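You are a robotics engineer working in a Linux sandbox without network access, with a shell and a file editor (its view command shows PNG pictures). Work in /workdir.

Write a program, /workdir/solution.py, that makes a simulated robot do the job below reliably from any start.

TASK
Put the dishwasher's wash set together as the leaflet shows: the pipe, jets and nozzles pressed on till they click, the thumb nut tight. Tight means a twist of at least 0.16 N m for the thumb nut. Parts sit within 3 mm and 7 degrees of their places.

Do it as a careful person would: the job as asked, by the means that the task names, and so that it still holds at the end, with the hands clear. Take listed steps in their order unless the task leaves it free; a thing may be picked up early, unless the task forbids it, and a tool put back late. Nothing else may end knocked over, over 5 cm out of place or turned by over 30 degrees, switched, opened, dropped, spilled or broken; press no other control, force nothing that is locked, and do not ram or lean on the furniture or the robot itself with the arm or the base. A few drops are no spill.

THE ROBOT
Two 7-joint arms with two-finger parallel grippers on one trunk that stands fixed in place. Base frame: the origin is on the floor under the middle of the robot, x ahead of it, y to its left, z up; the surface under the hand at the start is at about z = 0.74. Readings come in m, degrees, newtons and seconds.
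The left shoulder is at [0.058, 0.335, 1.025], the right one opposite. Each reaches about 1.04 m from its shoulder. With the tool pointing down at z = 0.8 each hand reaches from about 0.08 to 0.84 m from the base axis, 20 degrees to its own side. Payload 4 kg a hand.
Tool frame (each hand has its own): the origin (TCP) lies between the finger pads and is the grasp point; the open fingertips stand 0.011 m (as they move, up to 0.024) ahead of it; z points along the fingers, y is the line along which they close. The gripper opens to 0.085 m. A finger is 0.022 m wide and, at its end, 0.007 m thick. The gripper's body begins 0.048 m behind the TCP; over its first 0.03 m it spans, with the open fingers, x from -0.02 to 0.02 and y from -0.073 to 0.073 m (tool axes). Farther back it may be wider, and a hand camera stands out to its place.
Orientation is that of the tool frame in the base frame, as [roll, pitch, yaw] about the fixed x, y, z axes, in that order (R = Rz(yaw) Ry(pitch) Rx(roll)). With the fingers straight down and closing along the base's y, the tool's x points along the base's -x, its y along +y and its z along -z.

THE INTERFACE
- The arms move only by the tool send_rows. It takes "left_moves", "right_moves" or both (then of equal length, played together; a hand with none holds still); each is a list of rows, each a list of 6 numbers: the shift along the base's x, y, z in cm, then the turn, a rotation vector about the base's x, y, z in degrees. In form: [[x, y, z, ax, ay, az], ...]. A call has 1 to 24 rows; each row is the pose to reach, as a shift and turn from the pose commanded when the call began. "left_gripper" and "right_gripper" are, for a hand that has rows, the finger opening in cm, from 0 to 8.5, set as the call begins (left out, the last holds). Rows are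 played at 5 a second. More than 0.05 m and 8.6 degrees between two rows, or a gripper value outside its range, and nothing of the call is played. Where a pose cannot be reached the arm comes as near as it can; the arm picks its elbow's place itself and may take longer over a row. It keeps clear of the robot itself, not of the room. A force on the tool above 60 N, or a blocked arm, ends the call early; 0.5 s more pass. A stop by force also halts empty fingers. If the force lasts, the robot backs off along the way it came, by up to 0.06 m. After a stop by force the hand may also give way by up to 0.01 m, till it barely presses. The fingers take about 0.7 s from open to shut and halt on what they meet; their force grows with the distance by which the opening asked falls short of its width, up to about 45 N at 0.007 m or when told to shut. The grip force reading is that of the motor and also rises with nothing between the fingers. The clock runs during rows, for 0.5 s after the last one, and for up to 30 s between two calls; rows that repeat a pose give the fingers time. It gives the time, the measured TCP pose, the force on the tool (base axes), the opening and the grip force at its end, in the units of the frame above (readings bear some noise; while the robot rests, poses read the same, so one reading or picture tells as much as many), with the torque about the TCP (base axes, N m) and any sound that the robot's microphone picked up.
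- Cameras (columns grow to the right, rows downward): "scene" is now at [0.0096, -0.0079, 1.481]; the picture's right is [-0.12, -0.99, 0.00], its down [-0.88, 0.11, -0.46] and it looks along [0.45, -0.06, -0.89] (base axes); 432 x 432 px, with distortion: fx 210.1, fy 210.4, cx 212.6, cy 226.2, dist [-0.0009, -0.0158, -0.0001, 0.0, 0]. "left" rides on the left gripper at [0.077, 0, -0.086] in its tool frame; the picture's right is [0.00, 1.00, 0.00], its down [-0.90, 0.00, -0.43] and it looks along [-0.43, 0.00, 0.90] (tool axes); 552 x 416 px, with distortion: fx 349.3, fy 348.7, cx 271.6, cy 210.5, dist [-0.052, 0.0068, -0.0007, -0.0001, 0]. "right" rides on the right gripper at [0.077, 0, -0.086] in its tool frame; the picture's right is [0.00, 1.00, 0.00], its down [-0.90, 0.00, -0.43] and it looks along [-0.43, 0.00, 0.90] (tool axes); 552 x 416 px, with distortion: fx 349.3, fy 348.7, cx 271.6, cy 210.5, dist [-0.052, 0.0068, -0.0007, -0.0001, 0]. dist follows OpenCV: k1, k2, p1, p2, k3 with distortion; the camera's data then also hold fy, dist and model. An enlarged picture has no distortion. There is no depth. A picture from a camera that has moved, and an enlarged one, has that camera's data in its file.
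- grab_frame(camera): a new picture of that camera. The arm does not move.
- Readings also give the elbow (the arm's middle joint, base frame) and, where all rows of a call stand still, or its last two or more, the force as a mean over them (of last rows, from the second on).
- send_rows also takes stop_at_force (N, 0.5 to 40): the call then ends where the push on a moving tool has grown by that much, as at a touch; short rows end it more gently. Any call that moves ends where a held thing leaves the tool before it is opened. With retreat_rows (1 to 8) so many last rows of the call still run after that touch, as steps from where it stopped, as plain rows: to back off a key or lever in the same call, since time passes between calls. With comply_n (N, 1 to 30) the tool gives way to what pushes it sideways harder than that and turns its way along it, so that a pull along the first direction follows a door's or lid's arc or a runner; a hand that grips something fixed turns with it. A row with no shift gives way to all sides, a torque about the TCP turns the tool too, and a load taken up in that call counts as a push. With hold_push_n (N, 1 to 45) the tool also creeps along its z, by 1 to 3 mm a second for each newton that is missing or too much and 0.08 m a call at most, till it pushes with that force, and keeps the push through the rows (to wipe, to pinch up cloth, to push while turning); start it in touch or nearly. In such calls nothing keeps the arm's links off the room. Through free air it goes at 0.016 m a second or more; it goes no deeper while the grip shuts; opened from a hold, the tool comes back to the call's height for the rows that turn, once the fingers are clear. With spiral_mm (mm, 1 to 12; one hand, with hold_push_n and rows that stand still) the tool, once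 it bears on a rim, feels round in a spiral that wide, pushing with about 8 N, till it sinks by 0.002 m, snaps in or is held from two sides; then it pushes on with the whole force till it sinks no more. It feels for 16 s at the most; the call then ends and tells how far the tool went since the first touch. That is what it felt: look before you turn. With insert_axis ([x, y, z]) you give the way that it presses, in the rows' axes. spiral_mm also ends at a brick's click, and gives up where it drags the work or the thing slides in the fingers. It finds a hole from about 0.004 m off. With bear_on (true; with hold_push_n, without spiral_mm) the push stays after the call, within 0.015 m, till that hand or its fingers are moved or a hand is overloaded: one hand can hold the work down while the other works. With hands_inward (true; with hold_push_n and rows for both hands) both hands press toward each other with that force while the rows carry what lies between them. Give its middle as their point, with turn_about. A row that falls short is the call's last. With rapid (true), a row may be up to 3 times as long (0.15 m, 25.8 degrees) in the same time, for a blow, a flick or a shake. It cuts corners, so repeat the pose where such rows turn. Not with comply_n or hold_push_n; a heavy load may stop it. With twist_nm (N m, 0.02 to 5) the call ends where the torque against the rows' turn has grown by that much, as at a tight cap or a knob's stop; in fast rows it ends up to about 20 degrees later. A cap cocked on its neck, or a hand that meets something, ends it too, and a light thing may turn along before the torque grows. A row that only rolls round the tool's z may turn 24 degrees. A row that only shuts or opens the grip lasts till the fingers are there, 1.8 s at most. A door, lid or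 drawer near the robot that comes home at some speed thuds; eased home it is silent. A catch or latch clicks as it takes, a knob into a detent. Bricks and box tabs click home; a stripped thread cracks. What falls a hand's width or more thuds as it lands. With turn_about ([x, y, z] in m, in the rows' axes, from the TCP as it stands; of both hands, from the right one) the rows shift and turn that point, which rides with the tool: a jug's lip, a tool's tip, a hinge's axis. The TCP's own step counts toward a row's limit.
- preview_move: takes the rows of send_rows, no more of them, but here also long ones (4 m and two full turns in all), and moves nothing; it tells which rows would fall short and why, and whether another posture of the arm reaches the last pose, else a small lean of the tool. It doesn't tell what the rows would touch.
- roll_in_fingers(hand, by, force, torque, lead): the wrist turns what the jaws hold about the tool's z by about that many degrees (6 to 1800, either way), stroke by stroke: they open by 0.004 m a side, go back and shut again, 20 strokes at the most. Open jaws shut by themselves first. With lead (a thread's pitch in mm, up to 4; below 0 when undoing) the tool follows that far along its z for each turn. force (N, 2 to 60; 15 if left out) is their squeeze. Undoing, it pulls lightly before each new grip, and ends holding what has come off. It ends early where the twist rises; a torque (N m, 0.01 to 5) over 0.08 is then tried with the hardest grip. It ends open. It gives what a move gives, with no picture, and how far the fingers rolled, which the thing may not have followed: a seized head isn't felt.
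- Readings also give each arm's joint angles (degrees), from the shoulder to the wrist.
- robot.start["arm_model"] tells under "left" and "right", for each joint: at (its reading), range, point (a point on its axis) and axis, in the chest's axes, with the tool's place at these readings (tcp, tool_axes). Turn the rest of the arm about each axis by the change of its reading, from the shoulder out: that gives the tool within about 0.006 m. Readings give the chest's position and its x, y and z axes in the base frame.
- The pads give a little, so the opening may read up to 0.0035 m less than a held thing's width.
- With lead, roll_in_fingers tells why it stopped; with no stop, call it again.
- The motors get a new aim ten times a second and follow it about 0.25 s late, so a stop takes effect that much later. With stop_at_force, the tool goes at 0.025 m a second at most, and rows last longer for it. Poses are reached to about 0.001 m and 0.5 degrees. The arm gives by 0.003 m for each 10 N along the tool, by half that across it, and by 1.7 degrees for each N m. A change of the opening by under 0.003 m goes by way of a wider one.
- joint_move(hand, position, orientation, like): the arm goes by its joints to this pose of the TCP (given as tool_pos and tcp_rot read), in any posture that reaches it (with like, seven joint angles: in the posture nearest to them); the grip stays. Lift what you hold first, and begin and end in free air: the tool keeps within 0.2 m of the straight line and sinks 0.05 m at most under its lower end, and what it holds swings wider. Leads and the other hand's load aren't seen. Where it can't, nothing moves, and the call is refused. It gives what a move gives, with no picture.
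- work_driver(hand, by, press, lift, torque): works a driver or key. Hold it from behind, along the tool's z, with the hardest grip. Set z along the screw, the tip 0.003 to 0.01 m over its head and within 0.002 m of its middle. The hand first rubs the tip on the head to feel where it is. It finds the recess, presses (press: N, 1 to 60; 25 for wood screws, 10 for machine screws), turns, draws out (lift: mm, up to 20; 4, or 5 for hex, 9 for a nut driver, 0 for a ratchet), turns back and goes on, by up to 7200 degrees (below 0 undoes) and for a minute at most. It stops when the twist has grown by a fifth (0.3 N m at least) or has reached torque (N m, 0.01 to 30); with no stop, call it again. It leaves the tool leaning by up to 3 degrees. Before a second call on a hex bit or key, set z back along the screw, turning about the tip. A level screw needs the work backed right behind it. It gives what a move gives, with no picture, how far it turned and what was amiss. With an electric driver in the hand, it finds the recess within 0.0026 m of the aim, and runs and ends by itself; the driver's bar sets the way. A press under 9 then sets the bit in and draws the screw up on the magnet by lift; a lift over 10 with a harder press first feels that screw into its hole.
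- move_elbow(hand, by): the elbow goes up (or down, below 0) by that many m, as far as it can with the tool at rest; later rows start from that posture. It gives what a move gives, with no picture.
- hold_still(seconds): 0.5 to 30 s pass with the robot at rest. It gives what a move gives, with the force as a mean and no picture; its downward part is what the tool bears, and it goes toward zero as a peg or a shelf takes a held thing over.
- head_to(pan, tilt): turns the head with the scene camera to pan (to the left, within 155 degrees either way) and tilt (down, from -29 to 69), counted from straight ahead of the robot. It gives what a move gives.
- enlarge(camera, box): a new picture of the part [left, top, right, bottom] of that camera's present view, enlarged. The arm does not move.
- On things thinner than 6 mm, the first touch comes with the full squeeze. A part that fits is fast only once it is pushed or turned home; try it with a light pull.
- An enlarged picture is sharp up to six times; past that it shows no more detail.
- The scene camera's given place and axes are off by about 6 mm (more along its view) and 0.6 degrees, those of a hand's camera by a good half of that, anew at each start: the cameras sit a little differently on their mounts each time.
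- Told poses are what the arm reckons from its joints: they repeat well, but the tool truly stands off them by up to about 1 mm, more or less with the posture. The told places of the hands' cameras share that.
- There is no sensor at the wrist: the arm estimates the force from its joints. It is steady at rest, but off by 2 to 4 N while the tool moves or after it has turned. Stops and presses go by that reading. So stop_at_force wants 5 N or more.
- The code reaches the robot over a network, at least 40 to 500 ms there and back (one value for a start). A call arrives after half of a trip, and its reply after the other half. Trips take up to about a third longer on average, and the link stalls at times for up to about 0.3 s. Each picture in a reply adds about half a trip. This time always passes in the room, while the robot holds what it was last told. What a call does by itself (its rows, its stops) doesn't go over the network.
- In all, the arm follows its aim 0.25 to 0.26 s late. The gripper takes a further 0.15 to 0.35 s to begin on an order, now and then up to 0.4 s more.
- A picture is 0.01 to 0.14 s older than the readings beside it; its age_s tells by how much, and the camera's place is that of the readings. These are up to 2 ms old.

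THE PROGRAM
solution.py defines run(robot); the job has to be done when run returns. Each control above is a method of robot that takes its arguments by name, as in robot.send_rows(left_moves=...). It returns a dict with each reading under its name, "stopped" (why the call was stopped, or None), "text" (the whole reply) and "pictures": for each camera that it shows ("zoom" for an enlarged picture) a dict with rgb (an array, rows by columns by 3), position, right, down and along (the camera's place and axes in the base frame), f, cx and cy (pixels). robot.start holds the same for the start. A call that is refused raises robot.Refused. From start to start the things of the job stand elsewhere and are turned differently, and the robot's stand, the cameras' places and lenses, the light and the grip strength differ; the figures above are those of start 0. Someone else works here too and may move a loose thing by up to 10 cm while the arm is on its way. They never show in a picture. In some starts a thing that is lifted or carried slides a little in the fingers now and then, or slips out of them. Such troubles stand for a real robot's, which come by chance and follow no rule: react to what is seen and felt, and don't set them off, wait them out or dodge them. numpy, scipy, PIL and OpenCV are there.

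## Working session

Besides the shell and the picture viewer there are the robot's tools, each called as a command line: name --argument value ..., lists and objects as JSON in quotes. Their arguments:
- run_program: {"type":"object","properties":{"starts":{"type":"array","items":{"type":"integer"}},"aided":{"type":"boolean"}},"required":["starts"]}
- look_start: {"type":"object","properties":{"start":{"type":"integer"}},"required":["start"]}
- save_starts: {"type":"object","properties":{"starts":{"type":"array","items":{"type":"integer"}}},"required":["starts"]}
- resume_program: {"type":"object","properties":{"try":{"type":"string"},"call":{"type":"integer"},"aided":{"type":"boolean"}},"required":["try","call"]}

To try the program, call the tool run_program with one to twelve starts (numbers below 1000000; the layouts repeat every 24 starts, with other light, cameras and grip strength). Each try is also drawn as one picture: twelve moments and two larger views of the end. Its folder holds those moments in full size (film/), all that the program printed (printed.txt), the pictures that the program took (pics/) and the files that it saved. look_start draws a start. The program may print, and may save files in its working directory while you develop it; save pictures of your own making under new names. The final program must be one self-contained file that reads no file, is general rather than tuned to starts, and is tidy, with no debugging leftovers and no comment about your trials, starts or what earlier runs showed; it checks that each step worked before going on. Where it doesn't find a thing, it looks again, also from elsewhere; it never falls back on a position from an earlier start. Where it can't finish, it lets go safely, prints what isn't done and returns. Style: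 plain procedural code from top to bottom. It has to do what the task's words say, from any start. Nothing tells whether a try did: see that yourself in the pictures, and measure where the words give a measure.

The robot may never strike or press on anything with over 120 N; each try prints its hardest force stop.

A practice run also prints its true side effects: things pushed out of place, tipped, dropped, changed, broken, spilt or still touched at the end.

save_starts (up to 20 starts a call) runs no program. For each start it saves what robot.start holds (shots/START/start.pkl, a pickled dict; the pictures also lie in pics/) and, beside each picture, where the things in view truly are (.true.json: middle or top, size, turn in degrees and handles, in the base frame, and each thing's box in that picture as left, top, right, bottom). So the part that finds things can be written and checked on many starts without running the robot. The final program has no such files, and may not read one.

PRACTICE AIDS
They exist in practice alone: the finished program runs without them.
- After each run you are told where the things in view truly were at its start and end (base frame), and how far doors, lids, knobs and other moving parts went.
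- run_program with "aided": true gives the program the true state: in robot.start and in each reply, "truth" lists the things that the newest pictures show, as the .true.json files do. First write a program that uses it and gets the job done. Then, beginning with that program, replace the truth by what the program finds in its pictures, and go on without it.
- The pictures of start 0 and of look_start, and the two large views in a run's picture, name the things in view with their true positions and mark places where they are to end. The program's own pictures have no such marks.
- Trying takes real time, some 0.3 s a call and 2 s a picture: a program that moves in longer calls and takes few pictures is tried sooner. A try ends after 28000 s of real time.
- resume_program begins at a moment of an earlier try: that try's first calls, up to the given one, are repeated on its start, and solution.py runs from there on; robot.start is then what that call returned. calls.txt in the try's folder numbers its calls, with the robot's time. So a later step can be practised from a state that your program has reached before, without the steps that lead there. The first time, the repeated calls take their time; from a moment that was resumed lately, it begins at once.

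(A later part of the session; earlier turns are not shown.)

```bash
cd /workdir && cat src/1_geometry.py src/2_pictures.py
```

```text
"""Put the dishwasher's wash set together with a two-armed robot.

The head camera surveys the table. Each hand camera is calibrated on the sump plate and then
measures every part before it is gripped, while it is held and after it has been seated.

Lengths are in metres and angles in degrees; only the drawings of the things are in millimetres.
A hand's pose is [x, y, z, yaw, tilt]: yaw is the direction of its camera side, and a positive tilt
swings the fingers toward that side. A thing's place is a 4 x 4 frame at the middle of its
underside; the plate's frame is at the middle of its top, with x along its length.
"""
import cv2
import numpy as np
from scipy import ndimage
from scipy.spatial.transform import Rotation

MM = 0.001
TABLE_Z = 0.74
SIDE = {"left": 1, "right": -1}
SHOULDER = {hand: np.array([0.058, 0.335 * side, 1.025]) for hand, side in SIDE.items()}
UPPER_ARM, FOREARM, WRIST_TO_TCP = 0.4208, 0.3143, 0.3095
CAMERA_POSITION, CAMERA_PITCH = (0.077, 0.0, -0.086), 25.5
WIDE_OPEN = 0.085
FINGER_PLAY = 0.012
HOVER = 0.07
AMPLE_ROOM = 0.03
WALL_GAP = 0.2
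SURE = 0.85
TILTS, STEEP_TILTS = (0, 10, -10, 20, -20, 28, -28, 36, 44), (-38, 52, 60)
TILT_RANGE = (-42, 60)

PLATE_HALF, PLATE_HEIGHT = np.array([165, 95]) * MM, 49 * MM
SPINDLE = (0, 20)
SOCKET = (0, -58)
HOLES = [(-110, -40), (110, -40)]

# body: (radius, height) profiles of the turned pieces; top, underside: circles that show there;
# bar: half length, half width at the hub and at the end, height; studs: distances from the hub;
# grip: width, and height of the fingertips; entry: how far the part travels into its seat;
# seat: how high its underside then is above the plate; rests: how it may lean when it has fallen.
PARTS = {
    "basket": dict(body=[[(19, 0), (21.3, 3), (21.3, 35)], [(27.7, 35.5), (27.7, 38.2)]], top=[(17, 38.4)],
                   colour="red", grip=(9, 42), entry=35, seat=-35, rests=(79, 143)),
    "pipe": dict(body=[[(13, 0), (13.7, 2), (13.7, 15)], [(16.9, 15), (16.9, 61), (16, 62)]],
                 top=[(10.3, 61.3)], underside=[(10.8, 0)],
                 colour="grey", grip=(34, 34), entry=10, seat=1.5, rests=(90, 180), clicks=True),
    "ring": dict(body=[[(15.2, 0), (15.9, 0.8), (15.9, 9.2), (15.2, 10)]],
                 top=[(6.3, 9.2)], underside=[(6.3, 0.8)],
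                 colour="white", grip=(32, 1.5), entry=91, seat=69, rests=(90,), reversible=True),
    "wash arm": dict(body=[[(21, 0), (21, 24)]], top=[(20.25, 24), (7.1, 24)],
                     bar=(150, 16, 10.7, 16), studs=(65, 125), stud=(4.5, 23), slant=12,
                     colour="steel", grip=(42, 9), entry=81, seat=79, rests=(10, 20)),
    "jet": dict(body=[[(9.4, 0.2), (9.55, 12.6), (4.7, 17)]], top=[(2.85, 17)], underside=[(4.8, 0.8)],
                colour="blue", grip=(19, 2.5), entry=7, seat=95, rests=(90, 137, 180), clicks=True),
    "spacer": dict(body=[[(11.3, 0), (12, 0.7), (12, 23.3), (11.3, 24)]],
                   top=[(6.3, 23.2)], underside=[(6.3, 0.8)],
                   colour="black", grip=(24, 8), entry=57, seat=103, rests=(90,), reversible=True),
    "rinse arm": dict(body=[[(16, 0), (16, 18)]], top=[(15.2, 18), (7.1, 18)],
                      bar=(140, 7, 7, 14), studs=(58, 112), stud=(3, 21), slant=25,
                      colour="steel", grip=(32, 3), entry=33, seat=127, rests=(10, 20)),
    "nozzle": dict(body=[[(6.95, 0.2), (7.09, 12.4), (3.4, 16.8)]], top=[(2.07, 16.8)], underside=[(3.3, 0.8)],
                   colour="yellow", grip=(14, 2.5), entry=7, seat=141, rests=(90, 130, 180), clicks=True),
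    "nut": dict(body=[[(8.5, 0), (8.5, 5)], [(14.5, 5), (14.5, 15), (13.8, 15.6)]],
                top=[(14, 15.5), (4.35, 15.6)], underside=[(8.5, 0), (4.35, 0)],
                colour="yellow", grip=(29, 5), entry=7, seat=153, rests=(40, 90, 180)),
}
ARMS = {"wash arm": 0, "rinse arm": 90}
CARRIER = {"jet": "wash arm", "nozzle": "rinse arm"}
STEPS = [(kind, index) for kind in PARTS for index in range({"basket": 2, "jet": 4, "nozzle": 4}.get(kind, 1))]
NUT_TRAVEL, NUT_PITCH, NUT_TWIST = 7 * MM, 1.25 * MM, 0.35

# What the program knows at the moment; run() fills it.
world = {}


# ---------------------------------------------------------------- frames and shapes

def wrap(angle, period=360):
    return (angle + period / 2) % period - period / 2


def heading(vector):
    return np.degrees(np.arctan2(vector[1], vector[0]))


def toward(angle):
    angle = np.radians(angle)
    return np.stack([np.cos(angle), np.sin(angle), 0 * angle], -1)


def unit(vectors):
    return vectors / (np.linalg.norm(vectors, axis=-1, keepdims=True) + 1e-12)


def frame(position=(0, 0, 0), yaw=0.0, pitch=0.0):
    (cy, cp), (sy, sp) = np.cos(np.radians([yaw, pitch])), np.sin(np.radians([yaw, pitch]))
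    return np.array([[cy * cp, -sy, -cy * sp, position[0]], [sy * cp, cy, -sy * sp, position[1]],
                     [sp, 0, cp, position[2]], [0, 0, 0, 1]])


def nudge(shift=(0, 0, 0), turn=(0, 0, 0)):
    """The frame of a shift and a rotation vector, or the frames of many."""
    result = np.zeros(np.shape(turn)[:-1] + (4, 4)) + np.eye(4)
    result[..., :3, :3], result[..., :3, 3] = Rotation.from_rotvec(turn, degrees=True).as_matrix(), shift
    return result


def lean_of(place):
    return np.degrees(np.arccos(np.clip(place[2, 2], -1, 1)))


def moved(place, points):
    return np.asarray(points) @ place[:3, :3].T + place[:3, 3]


def tool_frame(pose):
    return frame(pose[:3], pose[3], pose[4]) * [1, -1, -1, 1]


def pose_of(tool):
    return np.array([*tool[:3, 3], heading([-tool[1, 1], tool[0, 1]]), heading([-tool[2, 2], tool[2, 0]])])


def raised(pose, height):
    return pose + [0, 0, height, 0, 0]


def between(a, b, step):
    a, b = np.array(a, float), np.array(b, float)
    return np.linspace(a, b, 2 + int(np.linalg.norm(b - a, axis=-1).max() / step))


def turned(profile, centre=(0, 0)):
    """Surface points of a convex turned piece."""
    rings = np.vstack([between(a, b, 6) for a, b in zip(profile, profile[1:] + [(2, profile[-1][1])])])
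    return np.vstack([r * toward(np.arange(0, 360, 10)) + [*centre, z] for r, z in rings]) * MM


def bar(length, near, far, bottom, top):
    """Surface points of a bar along x that tapers from its middle to both ends."""
    sections = [[(x, -w, bottom), (x, -w, top), (x, w, top), (x, w, bottom)]
                for x, w in [(-length, far), (0, near), (length, far)]]
    rails = np.vstack([between(a, b, 6) for a, b in zip(sections, sections[1:])])
    return np.vstack([between(rails[:, i], rails[:, i + 1], 6) for i in range(3)]).reshape(-1, 3) * MM


def on_leaflet(across, up):
    """Points on the leaflet's leaning board, measured from the middle of its lower edge."""
    across, up = np.meshgrid(across, up)
    return np.stack([0.512 * up, across, 0.859 * up], -1).reshape(-1, 3) * MM


def build_solids():
    """Every thing as a list of convex pieces."""
    solids = {kind: [turned(profile) for profile in part["body"]] for kind, part in PARTS.items()}
    solids["basket"].append(np.vstack([bar(21.3, 4, 4, 38, 54.5), bar(19.8, 2.5, 2.5, 54.5, 56)]))
    for kind in ARMS:
        (length, near, far, top), (radius, height) = PARTS[kind]["bar"], PARTS[kind]["stud"]
        solids[kind].append(bar(length, near, far, 0, top))
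        solids[kind] += [turned([(radius, top), (radius, height)], (end * x, 0))
                         for x in PARTS[kind]["studs"] for end in (-1, 1)]
    solids["plate"] = [bar(165, 95, 95, -4, 0), turned([(19, 0), (19, 11)], SOCKET),
                       turned([(15, 0), (15, 69)], SPINDLE), turned([(6, 69), (6, 146), (4, 160)], SPINDLE)]
    solids["plate"] += [turned([(11, -49), (8, -4)], (x, y)) for x in (-150, 150) for y in (-80, 80)]
    solids["leaflet"] = [on_leaflet(np.linspace(-215, 215, 40), np.linspace(0, 305, 28))]
    return solids


SOLIDS = build_solids()


def fingertip(gap):
    """How far the fingertips stand ahead of the TCP at this opening."""
    return np.sqrt(0.0571 ** 2 - (gap / 2 - 0.0049) ** 2) - 0.0325


def hand_boxes(gap):
    """The hand as boxes [low corner, high corner] in its tool frame, the two pads first."""
    tip, half = fingertip(gap), gap / 2
    fingers = [(0.011, half, half + 0.008, tip - 0.012, tip),
               (0.011, half, half + 0.016, tip - 0.028, tip - 0.012),
               (0.012, half, half + 0.024, tip - 0.04, tip - 0.028),
               (0.02, half, half + 0.032, tip - 0.06, tip - 0.04),
               (0.02, half, min(half + 0.05, 0.075), -0.06, tip - 0.06)]
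    boxes = [[(-x, min(side * near, side * far), back), (x, max(side * near, side * far), front)]
             for x, near, far, back, front in fingers for side in (-1, 1)]
    body = [(-0.02, 0.02, 0.062 + 0.14 * gap, -0.1, -0.048), (-0.038, 0.038, 0.038, -0.16, -0.083),
            (-0.046, 0.046, 0.046, -0.36, -0.14), (0.06, 0.1, 0.024, -0.115, -0.078),
            (0.03, 0.07, 0.01, -0.13, -0.098), (0.03, 0.08, 0.047, -0.165, -0.13),
            (-0.058, -0.03, 0.02, -0.12, -0.072)]
    return np.array(boxes + [[(x0, -y, back), (x1, y, front)] for x0, x1, y, back, front in body])


def corners(boxes):
    return np.stack([boxes[:, [i & 1, i >> 1 & 1, i >> 2], [0, 1, 2]] for i in range(8)], 1)


def arm_surface(hand, elbow, tool):
    """Surface points of the upper arm, the forearm and the hand, drawn generously."""
    wrist, palm = moved(tool, [(0, 0, -WRIST_TO_TCP), (0.015, 0, -0.075)])
    ball = np.vstack([np.cos(a) * toward(np.arange(0, 360, 30)) + [0, 0, np.sin(a)] for a in np.linspace(-1.3, 1.3, 5)])
    links = [(SHOULDER[hand] + 0.075 * ball, elbow + 0.07 * ball), (elbow + 0.07 * ball, wrist + 0.06 * ball),
             (wrist + 0.06 * ball, palm + 0.11 * ball)]
    return [between(a, b, 0.03).reshape(-1, 3) for a, b in links]


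def on_plate(hand, xy=(0, 0), height=0, yaw=0):
    """A place on the plate, where this hand has measured it."""
    return world["plate_for"].get(hand, world["plate"]) @ frame(np.array([*xy, height]) * MM, yaw)


def about_spindle(hand, turn, rise=0.0):
    """The motion that turns things about the spindle."""
    return on_plate(hand, SPINDLE) @ frame((0, 0, rise), turn) @ np.linalg.inv(on_plate(hand, SPINDLE))


def table_height():
    return world["plate"][2, 3] - PLATE_HEIGHT


def of_kind(kind, seated):
    return [thing for thing in world["things"] if thing["kind"] == kind and thing["seated"] == seated]


def nearest_loose(kind, place, within):
    ways = [(np.linalg.norm((thing["place"] - place)[:2, 3]), thing) for thing in of_kind(kind, False)]
    return min(ways + [(within, None)], key=lambda way: way[0])[1]


def body_of(kind):
    return SOLIDS[kind][:len(PARTS[kind]["body"])]


def radius_of(kind):
    return max(radius for profile in PARTS[kind]["body"] for radius, _ in profile) * MM


def bounds_of(kind):
    return np.array([(points.min(0), points.max(0)) for points in SOLIDS[kind]])


def middle_of(kind, place):
    return moved(place, (0, 0, np.vstack(SOLIDS[kind])[:, 2].max() / 2))


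def lowest_of(kind, place):
    return moved(place, np.vstack(SOLIDS[kind] if kind in ARMS else body_of(kind)))[:, 2].min()


def resting_place(kind, lean):
    """The place of a part that leans on level ground, with its middle above the origin."""
    place = frame(pitch=lean)
    return frame((-middle_of(kind, place)[0], 0, -lowest_of(kind, place))) @ place


def at_rest(kind, place, lean):
    """The place of the part on the same spot of the ground, with another lean."""
    spot = (*middle_of(kind, place)[:2], lowest_of(kind, place))
    return frame(spot, heading(place[:, 1]) - 90) @ resting_place(kind, lean)


def nearest_rest(kind, lean):
    return min((0, *PARTS[kind]["rests"]), key=lambda rest: abs(rest - lean))


def over_plate(points, border):
    return (np.abs(moved(np.linalg.inv(world["plate"]), points)[..., :2]) < PLATE_HALF - border).all(-1)


def over_table(points, border):
    return (np.abs(moved(np.linalg.inv(world["table"][0]), points)[..., :2]) < world["table"][1] - border).all(-1)


def has_fallen(kind, place):
    return lean_of(place) > (7 if kind == "basket" else 30)


def spins_freely(kind, place):
    """Whether the part looks the same from all sides at this place."""
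    return kind != "basket" and kind not in ARMS and abs(place[2, 2]) > 0.9998


def remember(kind, place, seated=False, score=SURE, inspected=False):
    world["things"].append(dict(kind=kind, place=place, seated=seated, score=min(score, SURE) + inspected, inspected=inspected))


def forget(thing):
    world["things"] = [other for other in world["things"] if other is not thing]


# ---------------------------------------------------------------- readings and pictures

def command(name, **arguments):
    reply = getattr(world["robot"], name)(**arguments)
    if "left_tool_pos" in reply:
        world["reading"] = reply
    dbg_call(name, arguments, reply)  #dbg
    return reply


def reading(hand, name):
    return np.array(world["reading"][hand + "_" + name], float)


def wrist_roll(hand):
    return -SIDE[hand] * reading(hand, "joint angles")[6]


def tool_now(hand):
    tool = frame(reading(hand, "tool_pos"))
    tool[:3, :3] = Rotation.from_euler("xyz", reading(hand, "tcp_rot"), degrees=True).as_matrix()
    return tool


def camera_frame(view, correction):
    """Where the camera truly is: the correction holds its shift and turn on its mount, then the
    lean of what carries it."""
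    carrier = view["carrier"].copy()
    carrier[:3, :3] = nudge(turn=correction[6:])[:3, :3] @ carrier[:3, :3]
    return carrier @ view["mount"] @ nudge(correction[:3], correction[3:6])


def corrected(view, correction=None):
    correction = world["correction"][view["camera"]] if correction is None else correction
    return dict(view, frame=camera_frame(view, correction))


def hand_view(hand, tool, gap=WIDE_OPEN):
    """The hand camera's view from this tool frame, still without a picture."""
    lens = world["robot"].start["pictures"][hand]
    mount = frame(CAMERA_POSITION, 0, CAMERA_PITCH) @ frame(yaw=90)
    return corrected(dict(camera=hand, carrier=tool, mount=mount, f=lens["f"], size=lens["rgb"].shape[1::-1],
                          centre=np.array([lens["cx"], lens["cy"]]) - 0.5, robot=list(moved(tool, corners(hand_boxes(gap)[:11])))))


def take_picture(camera, box=None):
    """A new view, free of distortion; with a box, an enlarged one."""
    if box is None:
        picture = command("grab_frame", camera=camera)["pictures"][camera]
    else:
        picture = command("enlarge", camera=camera, box=[int(round(v)) for v in box])["pictures"]["zoom"]
    rgb, f, centre = np.ascontiguousarray(picture["rgb"]), picture["f"], np.array([picture["cx"], picture["cy"]]) - 0.5
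    if "dist" in picture:
        lens, ideal = (np.array([[f, 0, centre[0]], [0, fy, centre[1]], [0, 0, 1]]) for fy in (picture["fy"], f))
        maps = cv2.initUndistortRectifyMap(lens, np.array(picture["dist"], float), None, ideal, rgb.shape[1::-1], cv2.CV_32F)
        rgb = cv2.remap(rgb, *maps, cv2.INTER_CUBIC, borderMode=cv2.BORDER_REPLICATE)
    if camera == "scene":
        view = dict(camera=camera, carrier=frame(picture["position"]), mount=frame(), robot=[])
        view["carrier"][:3, :3] = np.transpose([picture["right"], picture["down"], picture["along"]])
    else:
        view = hand_view(camera, tool_now(camera), reading(camera, "finger_gap"))
    for hand in SIDE:
        if hand != camera:
            view["robot"] += arm_surface(hand, reading(hand, "elbow"), tool_now(hand))
    return corrected(dict(view, rgb=rgb, f=f, centre=centre, size=rgb.shape[1::-1]))


def take_close_up(hand, point, radius):
    """An enlarged view of what lies within this radius of a point."""
    view = hand_view(hand, tool_now(hand))
    size = np.array(view["size"])
    half = size * np.clip(radius * pixels_per_metre(view, point) / size[1], 0.1, 0.5)
    middle = np.clip(project(view, point), half, size - half)
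    return take_picture(hand, [*(middle - half), *(middle + half)])


def project(view, points):
    local = (points - view["frame"][:3, 3]) @ view["frame"][:3, :3]
    return view["centre"] + view["f"] * local[..., :2] / np.maximum(local[..., 2:], 0.002)


def back_project(view, pixels, height):
    rays = np.insert((np.asarray(pixels, float) - view["centre"]) / view["f"], 2, 1, axis=-1) @ view["frame"][:3, :3].T
    return view["frame"][:3, 3] + rays * (height - view["frame"][2, 3]) / np.minimum(rays[..., 2:], -0.05)


def pixels_per_metre(view, point):
    return view["f"] / np.linalg.norm(point - view["frame"][:3, 3])


def sample(image, pixels):
    """The image's values at these pixels, and 0 outside it."""
    grid = np.clip(pixels, -9, 30000).reshape(-1, pixels.shape[-2], 2).astype(np.float32)
    values = np.concatenate([cv2.remap(image, grid[i:i + 30000], None, cv2.INTER_LINEAR) for i in range(0, len(grid), 30000)])
    return values.reshape(pixels.shape[:-1] + image.shape[2:])


def blank_out(image, view, solids, margin=0.0):
    """Set the image to 0 where these convex solids show in it."""
    for points in solids:
        points = points[(points - view["frame"][:3, 3]) @ view["frame"][:3, 2] > 0.02]
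        if len(points) > 2:
            hull = cv2.convexHull(np.round(np.clip(project(view, points), -20000, 20000)).astype(np.int32))
            cv2.fillConvexPoly(image, hull, 0)
            cv2.polylines(image, [hull], True, 0, 1 + int(2 * margin * pixels_per_metre(view, points.mean(0))))
    return image


def solids_of(things):
    return [moved(thing["place"], points) for thing in things for points in SOLIDS[thing["kind"]]]


def open_sight(view, solids=(), margin=0.0005):
    """1 where neither the robot nor these solids are in the way."""
    sight = np.pad(np.ones((view["size"][1] - 8, view["size"][0] - 8), np.float32), 4)
    return blank_out(sight, view, [*view["robot"], *solids], margin)


# ---------------------------------------------------------------- fitting edges
# An outline is an array of tiny segments, each a pair of points on an edge.

def circle_outline(radius, height, centre=(0, 0), count=36):
    angles = np.linspace(0, 360, count, endpoint=False)[:, None] + [0, 0.1]
    return (radius * toward(angles) + [*centre, height]) * MM


def line_outline(a, b, step):
    points = between(a, b, step)[1:-1]
    return np.stack([points, points + 1e-3 * (np.array(b) - a)], 1) * MM


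def rectangle_outline(x, y, height, step):
    points = [(-x, -y, height), (x, -y, height), (x, y, height), (-x, y, height)]
    return np.vstack([line_outline(points[i - 1], points[i], step) for i in range(4)])


def plate_outline():
    return np.vstack([rectangle_outline(165, 95, 0, 7)] + [circle_outline(22.7, 0, hole) for hole in HOLES])


def bar_outline(kind):
    """The edges of a spray arm's top, away from its hub."""
    length, near, far, top = PARTS[kind]["bar"]
    edges = []
    for end in (-1, 1):
        edges += [line_outline((end * 26, side * near, top), (end * (length - 8), side * far, top), 3) for side in (-1, 1)]
        edges += [circle_outline(*PARTS[kind]["stud"], (end * x, 0), 10) for x in PARTS[kind]["studs"]]
    return np.vstack(edges)


def silhouette(view, pieces, place, count=60):
    """The outline that these convex pieces show against their background, in their own frame."""
    edges = []
    for piece in pieces:
        pixels = project(view, moved(place, piece)).astype(np.float32)
        hull = cv2.convexHull(pixels, returnPoints=False)[:, 0]
        loop = np.append(hull, hull[0])
        way = np.append(0, np.cumsum(np.linalg.norm(np.diff(pixels[loop], axis=0), axis=1)))
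        stops = way[-1] * (np.arange(count)[:, None] + [0, 0.2]) / count
        outline = np.stack([np.interp(stops, way, axis) for axis in piece[loop].T], -1)
        edges.append(clear_of(view, outline, place, [other for other in pieces if other is not piece]))
    return np.vstack(edges)


def clear_of(view, outline, place, pieces):
    """The segments of a part's outline that these pieces of it don't overlap in the picture."""
    for piece in pieces:
        hull = cv2.convexHull(project(view, moved(place, piece)).astype(np.float32))
        pixels = project(view, moved(place, outline[:, 0])).tolist()
        outline = outline[np.array([cv2.pointPolygonTest(hull, pixel, False) for pixel in pixels]) < 0]
    return outline


def stud_outline(view, kind, seat):
    """The edges of the stud on which a jet or nozzle sits."""
    radius, height = PARTS[CARRIER[kind]]["stud"][0], PARTS[kind]["entry"]
    profile = [(radius, 0), (radius, height - 0.8), (radius - 0.8, height)]
    return np.vstack([silhouette(view, [turned(profile)], seat), circle_outline(*profile[-1])])


def face_outline(view, kind, place, bevel=0.0):
    """The circles on that end of a part which faces the camera."""
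    rise = unit(moved(np.linalg.inv(place), view["frame"][:3, 3]))[2]
    circles = PARTS[kind]["top"] if rise > 0.3 else PARTS[kind].get("underside", []) if rise < -0.3 else []
    edges = [circle_outline(r + side * bevel, z - bevel) for (r, z), side in zip(circles, (1, -1))]
    return np.reshape(edges, (-1, 2, 3))


def part_outline(view, kind, place, bevel=0.0):
    """The edges of a part that can be relied on; the sides of steel parts mirror their surroundings."""
    face = face_outline(view, kind, place, bevel)
    if kind in ARMS:
        return np.vstack([bar_outline(kind)[::3], face])
    if kind == "basket" and not has_fallen(kind, place):
        handle = SOLIDS[kind][-1:]
        face = np.vstack([clear_of(view, face, place, handle), silhouette(view, handle, place)])
    return np.vstack([silhouette(view, body_of(kind), place), face])


def in_sight(view, outline, place, solids=()):
    return outline[sample(open_sight(view, solids), project(view, moved(place, outline[:, 0]))) > 0.99]


def edge_field(view, blur):
    """How sharply each pixel lies on an edge, as a vector at twice the angle of the edge's normal."""
    image = cv2.GaussianBlur(np.sqrt(view["rgb"].astype(np.float32) + 4), (0, 0), blur)
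    dx, dy = (cv2.Sobel(image, -1, *order) * blur / 8 for order in [(1, 0), (0, 1)])
    xx, yy, xy = (dx * dx).sum(2), (dy * dy).sum(2), (dx * dy).sum(2)
    scale = cv2.dilate(xx + yy, np.ones((2 * int(1.5 * blur) + 1,) * 2)) + 0.2 ** 2
    return np.dstack([xx - yy, 2 * xy]) / scale[..., None]


def edge_agreement(view, field, outline, places):
    """For each place, how well the outline lies along edges of the picture (1 at best)."""
    scores = []
    for some in np.array_split(np.asarray(places), 1 + len(places) // 2000):
        points = outline.reshape(-1, 3) @ some[:, :3, :3].transpose(0, 2, 1) + some[:, None, :3, 3]
        pixels = project(view, points).reshape(len(some), -1, 2, 2)
        tx, ty = np.moveaxis(unit(pixels[:, :, 1] - pixels[:, :, 0]), -1, 0)
        values = sample(field, pixels[:, :, 0])
        scores.append((values[..., 0] * (ty * ty - tx * tx) - values[..., 1] * 2 * tx * ty).mean(1))
    return np.concatenate(scores)


def nearest_edges(image, segments, window):
    """For each segment in the picture: its normal, the offset to the edge, and whether there is one."""
    along = unit(segments[:, 1] - segments[:, 0])
    normal = along[:, ::-1] * [1, -1]
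    steps = np.arange(-window - 1.5, window + 1.6, 0.5)
    line = segments[:, :1] + steps[:, None] * normal[:, None]
    profile = sum(sample(image, line + shift * along[:, None]) for shift in (-1.5, 0, 1.5)) / 3
    slope = np.linalg.norm(profile[:, 2:] - profile[:, :-2], axis=2)
    before, here, after, steps = slope[:, :-2], slope[:, 1:-1], slope[:, 2:], steps[2:-2]
    merit = np.sqrt(here) * (here >= before) * (here > after) * np.exp(-0.7 * (steps / window) ** 2)
    best = np.arange(len(segments)), merit.argmax(1)
    bend = np.minimum(before[best] - 2 * here[best] + after[best], -1e-6)
    offset = steps[best[1]] + 0.25 * np.clip((before[best] - after[best]) / bend, -1, 1)
    return normal, offset, (merit[best] > 0) & (here[best] > 2.5)


def fit_edges(views, segments, spread, windows):
    """Find the corrections x for which segments(x), one array for each view, lie on edges.

    spread tells how large each correction is likely to be, windows how many pixels are searched
    in each round. Returns x and the share of the segments that ended on an edge."""
    images = [cv2.GaussianBlur(view["rgb"].astype(np.float32), (0, 0), 0.9) for view in views]
    spread = np.array(spread, float)
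    x = np.zeros(len(spread))
    if min(map(len, segments(x))) < 12:
        return x, 0.0
    for window in windows:
        now = segments(x * spread)
        normal, offset, found = map(np.concatenate, zip(*[nearest_edges(*pair, window) for pair in zip(images, now)]))
        shifts = [np.vstack(segments((x + step) * spread)) - np.vstack(now) for step in 0.01 * np.eye(len(x))]
        jacobian = np.transpose([(shift[:, 0] * normal).sum(1) / 0.01 for shift in shifts])
        miss = offset
        for tolerance in window * np.array([1, 0.5, 0.3, 0.2, 0.2]):
            weighted = jacobian.T * found / (1 + (miss / tolerance) ** 2) / (0.4 * window) ** 2
            step = np.linalg.solve(weighted @ jacobian + np.eye(len(x)), weighted @ offset - x)
            miss = offset - jacobian @ step
        x = x + step
    dbg_fit(views, segments(x * spread), found & (np.abs(miss) < 0.6 * windows[-1]))  #dbg
    return x * spread, np.mean(found & (np.abs(miss) < 0.6 * windows[-1]))


def fit_place(view, outline, guesses, freedom):
    """Pick the best of the guessed places and refine it; returns the place and the fit's quality.

    freedom is the likely error of that guess: shifts along its axes, then turns about them."""
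    if len(outline) < 12:
        return guesses[0], 0.0
    scale = MM * pixels_per_metre(view, guesses[len(guesses) // 2][:3, 3])
    guess = guesses[np.argmax(edge_agreement(view, edge_field(view, max(1.0, 0.5 * scale)), outline, guesses))]
    windows = np.maximum(scale * np.array([1.5, 1, 0.7]), [3, 2.5, 2])
    x, quality = fit_edges([view], lambda x: [project(view, moved(guess @ nudge(x[:3], x[3:]), outline))], freedom, windows)
    return guess @ nudge(x[:3], x[3:]), quality


def spread_out(place, reach, step):
    steps = np.arange(-reach, reach + step / 2, step)
    return [frame((x, y, 0)) @ place for x in steps for y in steps]
```

```bash
cd /workdir && cat src/3_finding.py src/5_survey.py
```

```text
# ---------------------------------------------------------------- finding things by colour

def colour_masks(view):
    """Masks of the job's colours, judged against the green table under the same light."""
    rgb = cv2.GaussianBlur(view["rgb"].astype(np.float32), (0, 0), 1.0) + 4
    red, blue = np.log(rgb[..., 0] / rgb[..., 1]), np.log(rgb[..., 2] / rgb[..., 1])
    green = (red + blue < -0.27) & (red < 0.03) & (blue > -0.45) & (blue < -0.05)
    if green.mean() < 0.01:
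        return None
    red, blue = red - np.median(red[green]), blue - np.median(blue[green])
    light = rgb[..., 1] / np.median(rgb[..., 1][green])
    masks = dict(red=(red > 0.7) & (blue > -0.45), blue=(blue > 0.38) & (red < 0.08), yellow=blue < -0.45)
    plain = ~(masks["red"] | masks["blue"] | masks["yellow"])
    neutral = plain & (red + blue > 0.16) & (red < 0.45)
    masks.update(steel=neutral, white=neutral & (light > 0.85), grey=neutral | plain & (light < 0.35),
                 black=neutral & (light < 0.75) | plain & (light < 0.42))
    masks["table"] = (np.abs(red + blue) < 0.15) & (np.abs(red - blue) < 0.2)
    return masks


def find_table(view):
    """The table's frame, with x pointing away from the robot, and its half depth and half width."""
    masks = colour_masks(view)
    if masks is None:
        return None
    top = cv2.morphologyEx(masks["table"].astype(np.uint8), cv2.MORPH_OPEN, np.ones((5, 5)))
    _, labels, stats, _ = cv2.connectedComponentsWithStats(top)
    areas = np.append(0, stats[1:, cv2.CC_STAT_AREA])
    points = back_project(view, np.argwhere(areas[labels] > 0.1 * areas.max())[::3, ::-1], TABLE_Z)[:, :2]
    points = points[np.linalg.norm(points, axis=1) < 1.6].astype(np.float32)
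    if len(points) < 300:
        return None
    middle, (depth, width), yaw = cv2.minAreaRect(points)
    if depth > width:
        depth, width, yaw = width, depth, yaw + 90
    yaw = heading(middle) + wrap(yaw - heading(middle), 180)
    return frame((*middle, TABLE_Z), yaw), np.array([depth, width]) / 2


def table_spots(step, border):
    place, half = world["table"]
    xs, ys = (np.arange(border - extent, extent - border, step) for extent in half)
    return moved(place, np.stack(np.meshgrid(xs, ys, 0), -1).reshape(-1, 3))


def scan_table():
    """One large, sharp view of the whole table, pieced together from enlarged head pictures."""
    whole = take_picture("scene")
    world["table"] = find_table(whole) or world["table"]
    size = np.array(whole["size"])
    spots = table_spots(0.03, 0)
    pixels = np.clip(project(whole, np.vstack([spots, spots + [0, 0, 0.06]])), 0, size)
    low, high = pixels.min(0), pixels.max(0)
    zoom = 3.2
    side = size[0] / zoom
    mosaic = dict(whole, f=zoom * whole["f"], centre=zoom * (whole["centre"] - low), size=tuple(map(int, zoom * (high - low))))
    tiles = [whole]
    for x in between([low[0] - 3], [max(low[0], high[0] - side) + 3], side - 8)[:, 0]:
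        column = pixels[(pixels[:, 0] >= x) & (pixels[:, 0] <= x + side), 1]
        for y in np.arange(column.max() + 3, column.min() + 8, 8 - side):
            corner = np.clip([x, y - side], 0, size - side)
            tiles.append(take_picture("scene", [*corner, *(corner + side)]))
    mosaic["rgb"] = np.zeros((*mosaic["size"][::-1], 3), np.uint8)
    for tile in tiles:
        scale = mosaic["f"] / tile["f"]
        warp = np.column_stack([scale * np.eye(2), mosaic["centre"] - scale * tile["centre"]])
        cv2.warpAffine(tile["rgb"], warp, mosaic["size"], mosaic["rgb"], borderMode=cv2.BORDER_TRANSPARENT)
    return mosaic


def best_match(view, field, inside, outsides, spots, yaws):
    """The place where the inside points are on the field's +1 and each set of outside points on its -1."""
    if not len(spots):
        return -1.0, None
    probes = np.vstack([inside, *outsides])
    weights = np.concatenate([np.full(len(inside), 0.5 / len(inside))]
                             + [np.full(len(points), -0.5 / len(points) / len(outsides)) for points in outsides])

    def scores(spots, stride):
        return np.array([sample(field, project(view, spots[:, None] + moved(frame(yaw=yaw), probes[::stride]))) @ weights[::stride]
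                         for yaw in yaws])

    spots = spots[np.argsort(scores(spots, 5).max(0))[-100:]]
    table = scores(spots, 1)
    yaw, spot = np.unravel_index(table.argmax(), table.shape)
    return table.max(), frame(spots[spot], yaws[yaw])


def signed(mask, sight):
    return cv2.GaussianBlur(2 * mask.astype(np.float32) - 1, (0, 0), 1.2) * sight


def spots_on(view, field, step, height):
    """The spots of the table above which the field is set at this height."""
    spots = table_spots(step, 0.01)
    return spots[sample(field, project(view, spots[:, None] + [0, 0, height]))[:, 0] > 0.3]


def find_plate(view, masks):
    field = signed(masks["steel"], open_sight(view))
    inside = np.vstack([rectangle_outline(157, 87, 0, 20), rectangle_outline(135, 40, 0, 20)[-20:]])[:, 0]
    outsides = [rectangle_outline(175, 105, 0, 20)[:, 0], np.vstack([circle_outline(11, 0, hole, 6) for hole in HOLES])[:, 0]]
    spots = spots_on(view, cv2.dilate(field, np.ones((15, 15))), 0.008, PLATE_HEIGHT) + [0, 0, PLATE_HEIGHT]
    score, place = best_match(view, field, inside, outsides, spots, np.arange(0, 360, 4))
    dbg("plate score", score)  #dbg
    if score < 0.5:
        return None
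    guesses = [guess @ frame(yaw=yaw) for guess in spread_out(place, 0.008, 0.002) for yaw in range(-3, 4)]
    return fit_place(view, in_sight(view, plate_outline(), place), guesses, [0.003, 0.003, 0, 0, 0, 1])[0]


def find_leaflet(view, masks):
    sight = open_sight(view, solids_of(of_kind("plate", True)), 0.004)
    field = signed(~masks["table"], sight)
    inside = on_leaflet(np.linspace(-203, 203, 15), [8, 40, 80, 160])
    outsides = [on_leaflet(np.linspace(-200, 200, 30), -9), on_leaflet([-222, 222], np.arange(5, 120, 10))]
    yaws = heading(world["table"][0][:, 0]) + np.arange(-30, 31, 2)
    score, place = best_match(view, field, inside, outsides, spots_on(view, field, 0.008, 0.06), yaws)
    dbg("leaflet score", score)  #dbg
    if score < 0.45:
        return None
    a, b, c, d = on_leaflet([-212, 212], [0, 303]) / MM
    outline = np.vstack([line_outline(*ends, 8) for ends in [(a, b), (a, c), (b, d), (c, d)]])
    guesses = [guess @ frame(yaw=yaw) for guess in spread_out(place, 0.015, 0.003) for yaw in range(-3, 4)]
    return fit_place(view, in_sight(view, outline, place), guesses, [0.003, 0.003, 0, 0, 0, 1])[0]


def match_arm(view, field, kind):
    length, near, far, top = PARTS[kind]["bar"]
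    rails = [np.vstack([between((end * 28, side * (near + out), top), (end * (length - 12), side * (far + out), top), 10)
                        for end in (-1, 1) for side in (-1, 1)]) * MM for out in (-4, 8)]
    beyond = np.array([(end * (length + x), 0, top) for end in (-1, 1) for x in (4, 8, 12, 16)]) * MM
    hub = circle_outline(PARTS[kind]["top"][0][0] - 4, PARTS[kind]["top"][0][1], count=12)[:, 0]
    spots = spots_on(view, cv2.dilate(field, np.ones((11, 11))), 0.004, top * MM)
    return best_match(view, field, np.vstack([rails[0], hub]), [np.vstack([rails[1], beyond])], spots, np.arange(0, 180, 2))


def match_upright(view, field, kind, blob):
    middle = np.vstack(SOLIDS[kind])[:, 2].max() / 2
    spots = back_project(view, blob[::1 + len(blob) // 400], table_height() + middle) - [0, 0, middle]
    spots = spots[over_table(spots, 0.012)]
    if not len(spots):
        return -1.0, None
    spot = spots.mean(0)
    centre = project(view, spot + [0, 0, middle])
    rim = project(view, spot + silhouette(view, body_of(kind), frame(spot), 24)[:, 0]) - centre
    band = unit(rim) * (1.5 + 0.002 * pixels_per_metre(view, spot))
    inside, outside = (back_project(view, centre + offsets, spot[2] + middle) - spot
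                       for offsets in (np.vstack([rim - 0.6 * band, 0.6 * rim[::2]]), rim + band))
    return best_match(view, field, inside, [outside], spots, [0])


def find_parts(view, masks, sight):
    """The loose parts that this view shows, as (kind, place, score)."""
    found, sight = [], sight.copy()
    for kind in ARMS:
        if world["needed"][kind]:
            score, place = match_arm(view, signed(masks["steel"], sight), kind)
            dbg_note(kind, score, place)  #dbg
            if score > 0.7:
                found.append((kind, place, score))
            blank_out(sight, view, solids_of([dict(kind=kind, place=place)] if score > 0.7 else of_kind(kind, False)), 0.003)
    matches = []
    on_table = blank_out(np.ones_like(sight), view, [np.vstack([table_spots(0.02, -0.02) + [0, 0, z] for z in (0, 0.07)])]) < sight
    for kind, part in PARTS.items():
        if kind not in ARMS and world["needed"][kind]:
            field = signed(ndimage.binary_fill_holes(masks[part["colour"]] & on_table), sight)
            count, labels, stats, _ = cv2.connectedComponentsWithStats((field > 0.2).astype(np.uint8))
            matches += [(*match_upright(view, field, kind, np.argwhere(labels == i)[:, ::-1]), kind)
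                        for i in range(1, count) if stats[i, cv2.CC_STAT_AREA] > 20]
    for score, place, kind in sorted(matches, key=lambda match: -match[0]):
        taken = sum(other[0] == kind for other in found)
        if score > 0.45: dbg_note(kind, score, place)  #dbg
        if score > 0.6 and taken < world["needed"][kind]:
            solids = solids_of([dict(kind=kind, place=place)])
            if sample(sight, project(view, np.vstack(solids))).mean() > 0.5:
                found.append((kind, place, score))
                blank_out(sight, view, solids)
    return found


def note_parts(view):
    """Bring the list of loose parts up to date with what this view shows."""
    masks = colour_masks(view)
    if masks is None:
        return
    sight = open_sight(view, solids_of([thing for thing in world["things"] if thing["seated"]]), 0.003)
    for thing in world["things"]:
        if not thing["seated"] and sample(masks["table"] * sight, project(view, np.vstack(solids_of([thing])))).mean() > 0.75:
            forget(thing)
    for kind, place, score in find_parts(view, masks, sight):
        known = nearest_loose(kind, place, 2 * radius_of(kind))
        if known is None or score >= known["score"]:
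            forget(known)
            remember(kind, turn_to_handle(view, place) if kind == "basket" else place, score=score)
    for kind, count in world["needed"].items():
        for thing in sorted(of_kind(kind, False)[::-1], key=lambda thing: -thing["score"])[count:]:
            if count < 2 or thing["score"] < SURE:
                forget(thing)
    dbg_things(view)  #dbg


def turn_to_handle(view, place):
    """A basket's place, turned so that its x runs along the handle."""
    field = edge_field(view, max(0.8, 0.7 * MM * pixels_per_metre(view, place[:3, 3])))
    guesses = [spread_out(place @ frame(yaw=yaw), 0.003, 0.001) for yaw in range(0, 180, 3)]
    scores = np.array([edge_agreement(view, field, part_outline(view, "basket", some[0]), some) for some in guesses])
    return np.reshape(guesses, (-1, 4, 4))[scores.argmax()]


# ---------------------------------------------------------------- finding a part that has strayed

def resting_places(kind):
    """All the ways a part may stand or lie."""
    rests = [resting_place(kind, lean) for lean in (0, *PARTS[kind]["rests"])]
    return np.array([frame(yaw=yaw) @ rest for rest in rests
                     for yaw in range(0, 360, 15 if abs(rest[2, 2]) < 1 or kind in ARMS else 360)])


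def ground_spots(step):
    """Spots all over the table and the plate."""
    spots = table_spots(step, 0.003) + [0, 0, table_height() - TABLE_Z]
    return np.vstack([spots, spots[over_plate(spots, 0)] + [0, 0, PLATE_HEIGHT]])


def with_clues(view, kind):
    """The view with a mask of where no known thing could be taken for this part, and one of its colour there."""
    colours = {other: part["colour"] for other, part in PARTS.items() if part["colour"] in ("red", "blue", "yellow")}
    alike = [thing for thing in world["things"] if colours.get(thing["kind"]) == colours.get(kind) or thing["kind"] == "leaflet"]
    solids = [moved(thing["place"], points) for thing in alike for points in SOLIDS[thing["kind"]] if points is not SOLIDS["plate"][0]]
    unknown, masks = open_sight(view, solids, 0.001), colour_masks(view)
    return dict(view, unknown=unknown, colour=unknown * (masks[PARTS[kind]["colour"]] if masks else 1))


def likeness(view, kind, places, blur, whole=True):
    """For each place, how much the picture there looks like this part; of an arm, the whole or the hub."""
    field = edge_field(view, blur) * view["unknown"][..., None]
    eyes = unit(np.einsum("pji,pj->pi", places[:, :3, :3], view["frame"][:3, 3] - places[:, :3, 3]))
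    if kind not in ARMS:
        places = places @ nudge(turn=np.outer(heading(eyes.T), (0, 0, 1)))
    sides, scores = np.round(np.degrees(np.arcsin(eyes[:, 2])) / 5), np.zeros(len(places))
    for side in np.unique(sides):
        some = places[sides == side]
        place = some[len(some) // 2]
        body = silhouette(view, body_of(kind), place, 30) if kind not in ARMS else bar_outline(kind)[:999 * whole:4]
        outline = np.vstack([body, face_outline(view, kind, place)[::3]])
        scores[sides == side] = edge_agreement(view, field, outline, some) if len(outline) else 0
    core = np.vstack(body_of(kind))[::23]
    core = 0.8 * core + 0.2 * core.mean(0)
    share = sample(view["colour"], project(view, core @ places[:, :3, :3].transpose(0, 2, 1) + places[:, None, :3, 3]))
    return scores * np.minimum(1, 0.1 + 1.3 * share.mean(1))


def spot_stray(view, kind, ruled_out):
    """The score and the middle of what looks most like a stray part of this kind in the view."""
    spots, rests = ground_spots(0.002), resting_places(kind)[::24 if kind in ARMS else 1]
    for point in ruled_out:
        spots = spots[np.linalg.norm((spots - point)[:, :2], axis=1) > 0.015]
    eye = view["frame"][:3, 3]
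    crossing = spots + (eye - spots) * ((world["plate"][2, 3] - spots[:, 2]) / (eye - spots)[:, 2])[:, None]
    spots, places = spots[~over_plate(crossing, 0.005) | (spots[:, 2] > table_height() + 0.02)], []
    colour = cv2.blur(view["colour"], (11, 11))
    for rest in rests:
        likely = spots[sample(colour, project(view, spots[:, None] + middle_of(kind, rest)))[:, 0] > 0.3]
        places.append(nudge(likely, 0 * likely) @ rest if len(likely) else np.zeros((0, 4, 4)))
    places = np.vstack(places)
    if not len(places):
        return 0.0, None
    scores = likeness(view, kind, places, 1.5, False)
    return scores.max(), middle_of(kind, places[scores.argmax()])


def guess_pose(views, kind, middles):
    """The place, with its middle near one of these points, at which the part best explains all views."""
    chance, rests = np.random.default_rng(0), resting_places(kind)
    centring = frame(middle_of(kind, frame()))
    leans = np.round([lean_of(rest) for rest in rests])
    weights = 1 / np.sqrt((leans[:, None] == leans).sum(1))
    families = chance.choice(len(rests), 30000, p=weights / weights.sum())
    places = rests[families]
    places[:, :3, 3] = chance.choice(middles, len(places))
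    for size in (1, 0.7, 0.5, 0.3, 0.2, 0.12):
        noise = size * chance.normal(size=(2, len(places), 3))
        places = places @ nudge(0.002 * noise[0], (4 if kind in ARMS else 8) * noise[1])
        blurs = [1 + 0.001 * size * pixels_per_metre(view, middles[0]) for view in views]
        scores = sum(likeness(view, kind, places @ np.linalg.inv(centring), blur) for view, blur in zip(views, blurs))
        ranked = np.argsort(-scores)
        best = places[ranked[0]] @ np.linalg.inv(centring)
        keep = np.repeat(np.concatenate([ranked[leans[families[ranked]] == lean][:25] for lean in set(leans)]), 50)
        places, families = places[keep], families[keep]
        if kind not in ARMS:
            places[::3] = places[::3] @ frame(pitch=180)
    return best


def fit_pose(views, kind, middle):
    """The exact place of a part that lies near this point in any way, and the fit's quality."""
    place = guess_pose(views, kind, [middle])
    if PARTS[kind].get("reversible") and lean_of(place) > 90:
        place = place @ frame(2 * middle_of(kind, frame()), pitch=180)
    if kind == "basket" and not has_fallen(kind, place):
        place = turn_to_handle(views[0], place)
    outlines = [in_sight(view, part_outline(view, kind, place), place, seated_above(middle[2] + 0.01)) for view in views]

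    def segments(x):
        return [project(view, moved(place @ nudge(x[:3], x[3:]), outline)) for view, outline in zip(views, outlines)]

    windows = np.maximum(MM * pixels_per_metre(views[0], middle) * np.array([1.5, 1.2, 1]), [3, 2.5, 2])
    x, quality = fit_edges(views, segments, [0.001] * 3 + [3] * 3, windows)
    return squared_up(kind, place @ nudge(x[:3], x[3:])), quality


def squared_up(kind, place):
    """The place without any roll, and resting on the table or the plate if it nearly does."""
    if kind in ARMS:
        yaw, lean = heading(place[:, 0]), np.degrees(np.arcsin(place[2, 0])) * (abs(place[2, 0]) > 0.03)
    else:
        rest = nearest_rest(kind, lean_of(place))
        lean = rest if abs(rest - lean_of(place)) < 7 else lean_of(place)
        yaw = heading(-place[:, 2] if lean else place[:, 0])
    place = frame(middle_of(kind, place), yaw, lean) @ frame(-middle_of(kind, frame()))
    gap = min((lowest_of(kind, place) - ground for ground in (table_height(), world["plate"][2, 3])), key=abs)
    return frame((0, 0, -gap)) @ place if -0.008 < gap < 0.0025 else place


# ---------------------------------------------------------------- surveying and measuring

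def viewpoint(hand, points, distance, yaws, tilts=(-10, 5, 20, 35, 48), solids=(), side=0):
    """A score and the pose from which the hand camera sees these points best: from above or, with
    a side of 1 or -1, aslant from the left or the right."""
    target, polar = points.mean(0), []
    for yaw in heading(target - SHOULDER[hand]) + np.array(yaws):
        for tilt in tilts:
            for way in (distance, distance + 0.06):
                camera = hand_view(hand, tool_frame([0, 0, 0, yaw, tilt]))["frame"]
                polar.append(to_polar(hand, np.array([*(target - moved(camera, (0, -0.15 * way, way))), yaw, tilt])))
    poses = from_polar(hand, polar, 0.7)
    poses = poses[strain(hand, poses) < 0.9]
    best, things = (-1.0, None), obstacles()
    for pose in poses:
        view = hand_view(hand, tool_frame(pose))
        ray = view["frame"][:3, 3] - target
        score = sample(open_sight(view, solids), project(view, points)).mean()
        score -= 0.05 * strain(hand, pose) + 0.3 * (1 - unit(ray)[2]) + abs(np.linalg.norm(ray) - distance)
        score += 0.2 * side * unit(ray) @ toward(heading(target) + 90)
        if score > best[0] and clearance(hand, [pose], WIDE_OPEN, things)[0] > 0.025:
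            best = score, pose
    return best


def calibrate(hand):
    """Look at the plate from several sides to learn where it is and how the hand camera sits."""
    bring_in(hand)
    turn = np.sign(wrist_roll(hand)) or 1
    views = []
    for yaw, tilts, end in [(115, (-10, 5), 1), (40, (30, 42), -1), (-40, (15, 30, 42), 1), (-115, (-10, 5), -1)]:
        points = moved(world["plate"], plate_outline()[:, 0] * [0.7, 1, 1] + [0.06 * end, 0, 0])
        score, pose = viewpoint(hand, points, 0.33, turn * yaw + np.array([-20, 0, 20]), tilts)
        dbg("view", hand, score, pose)  #dbg
        if score > 0 and travel(hand, pose, WIDE_OPEN):
            views.append(take_picture(hand))
    if not views:
        return views
    fits = [fit_place(view, in_sight(view, plate_outline(), world["plate"]), spread_out(world["plate"], 0.03, 0.002),
                      [0.003, 0.003, 0.004, 0, 0, 1]) for view in views]
    plate = max(fits, key=lambda fit: fit[1])[0]
    plate[:3, 3] = [*np.median([place[:2, 3] for place, _ in fits], axis=0), TABLE_Z + PLATE_HEIGHT]
    outlines = [in_sight(view, plate_outline(), plate) for view in views]

    def segments(x):
        return [project(corrected(view, x[4:]), moved(plate @ frame(x[:3], x[3]), outline)) for view, outline in zip(views, outlines)]

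    spread = [0.005, 0.005, 0.001, 1] + [0.004, 0.004, 0.006] + [0.5] * 3 + [0.1] * 3
    x, quality = fit_edges(views, segments, spread, [12, 8, 5, 3, 2, 1.5, 1.5])
    dbg("calibrated", hand, len(views), "q", quality, plate @ frame(x[:3], x[3]), x[4:7] * 1000, x[7:], [round(f[1], 2) for f in fits])  #dbg
    if quality > 0.6:
        world["correction"][hand], world["plate_for"][hand] = x[4:], plate @ frame(x[:3], x[3])
    return [corrected(view) for view in views]


def correct_head_camera(view, seen):
    """Correct the head camera, which saw the plate at this place, by where the plate truly is."""
    start = world["correction"]["scene"] + np.pad((world["plate"] - seen)[:3, 3] @ view["frame"][:3, :3], (0, 6))
    outline = moved(world["plate"], in_sight(view, plate_outline(), seen))
    x, quality = fit_edges([view], lambda x: [project(corrected(view, start + x), outline)],
                           [0.012] * 3 + [0.7] * 3 + [0] * 3, [6, 4, 2, 1.5, 1.5])
    dbg("head", quality, (start + x)[:3] * 1000, x[3:6])  #dbg
    world["correction"]["scene"] = start + x if quality > 0.6 else start
    return corrected(view)


def face_table():
    """Turn the head to the middle of the table, searching for it if need be."""
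    for pan in (None, 0, 60, -60):
        if pan is not None:
            command("head_to", pan=pan, tilt=50)
        world["table"] = find_table(take_picture("scene"))
        if world["table"]:
            command("head_to", pan=float(heading(world["table"][0][:, 3])), tilt=54)
            return True
    return False


def note_fixtures(view, masks):
    world["things"] = []
    remember("plate", world["plate"], True)
    leaflet = find_leaflet(view, masks)
    if leaflet is not None:
        remember("leaflet", leaflet, True)
    note_seated()


def survey():
    """Find the table, the plate, the leaflet and the parts, and calibrate all three cameras."""
    for _ in range(3):
        if not face_table():
            continue
        world["parked"].clear()
        park_both()
        view = scan_table()
        masks = colour_masks(view)
        seen = find_plate(view, masks)
        if seen is None:
            continue
        world["plate"] = seen
        note_fixtures(view, masks)
        far, near = sorted(SIDE, key=lambda hand: -np.linalg.norm(SHOULDER[hand] - seen[:3, 3]))
        views = calibrate(far) + calibrate(near)
        if near in world["plate_for"]:
            world["plate"] = world["plate_for"][near]
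            view = correct_head_camera(view, seen)
            note_fixtures(view, masks)
            for view in [view, *views]:
                note_parts(view)
            return True
    return False
```

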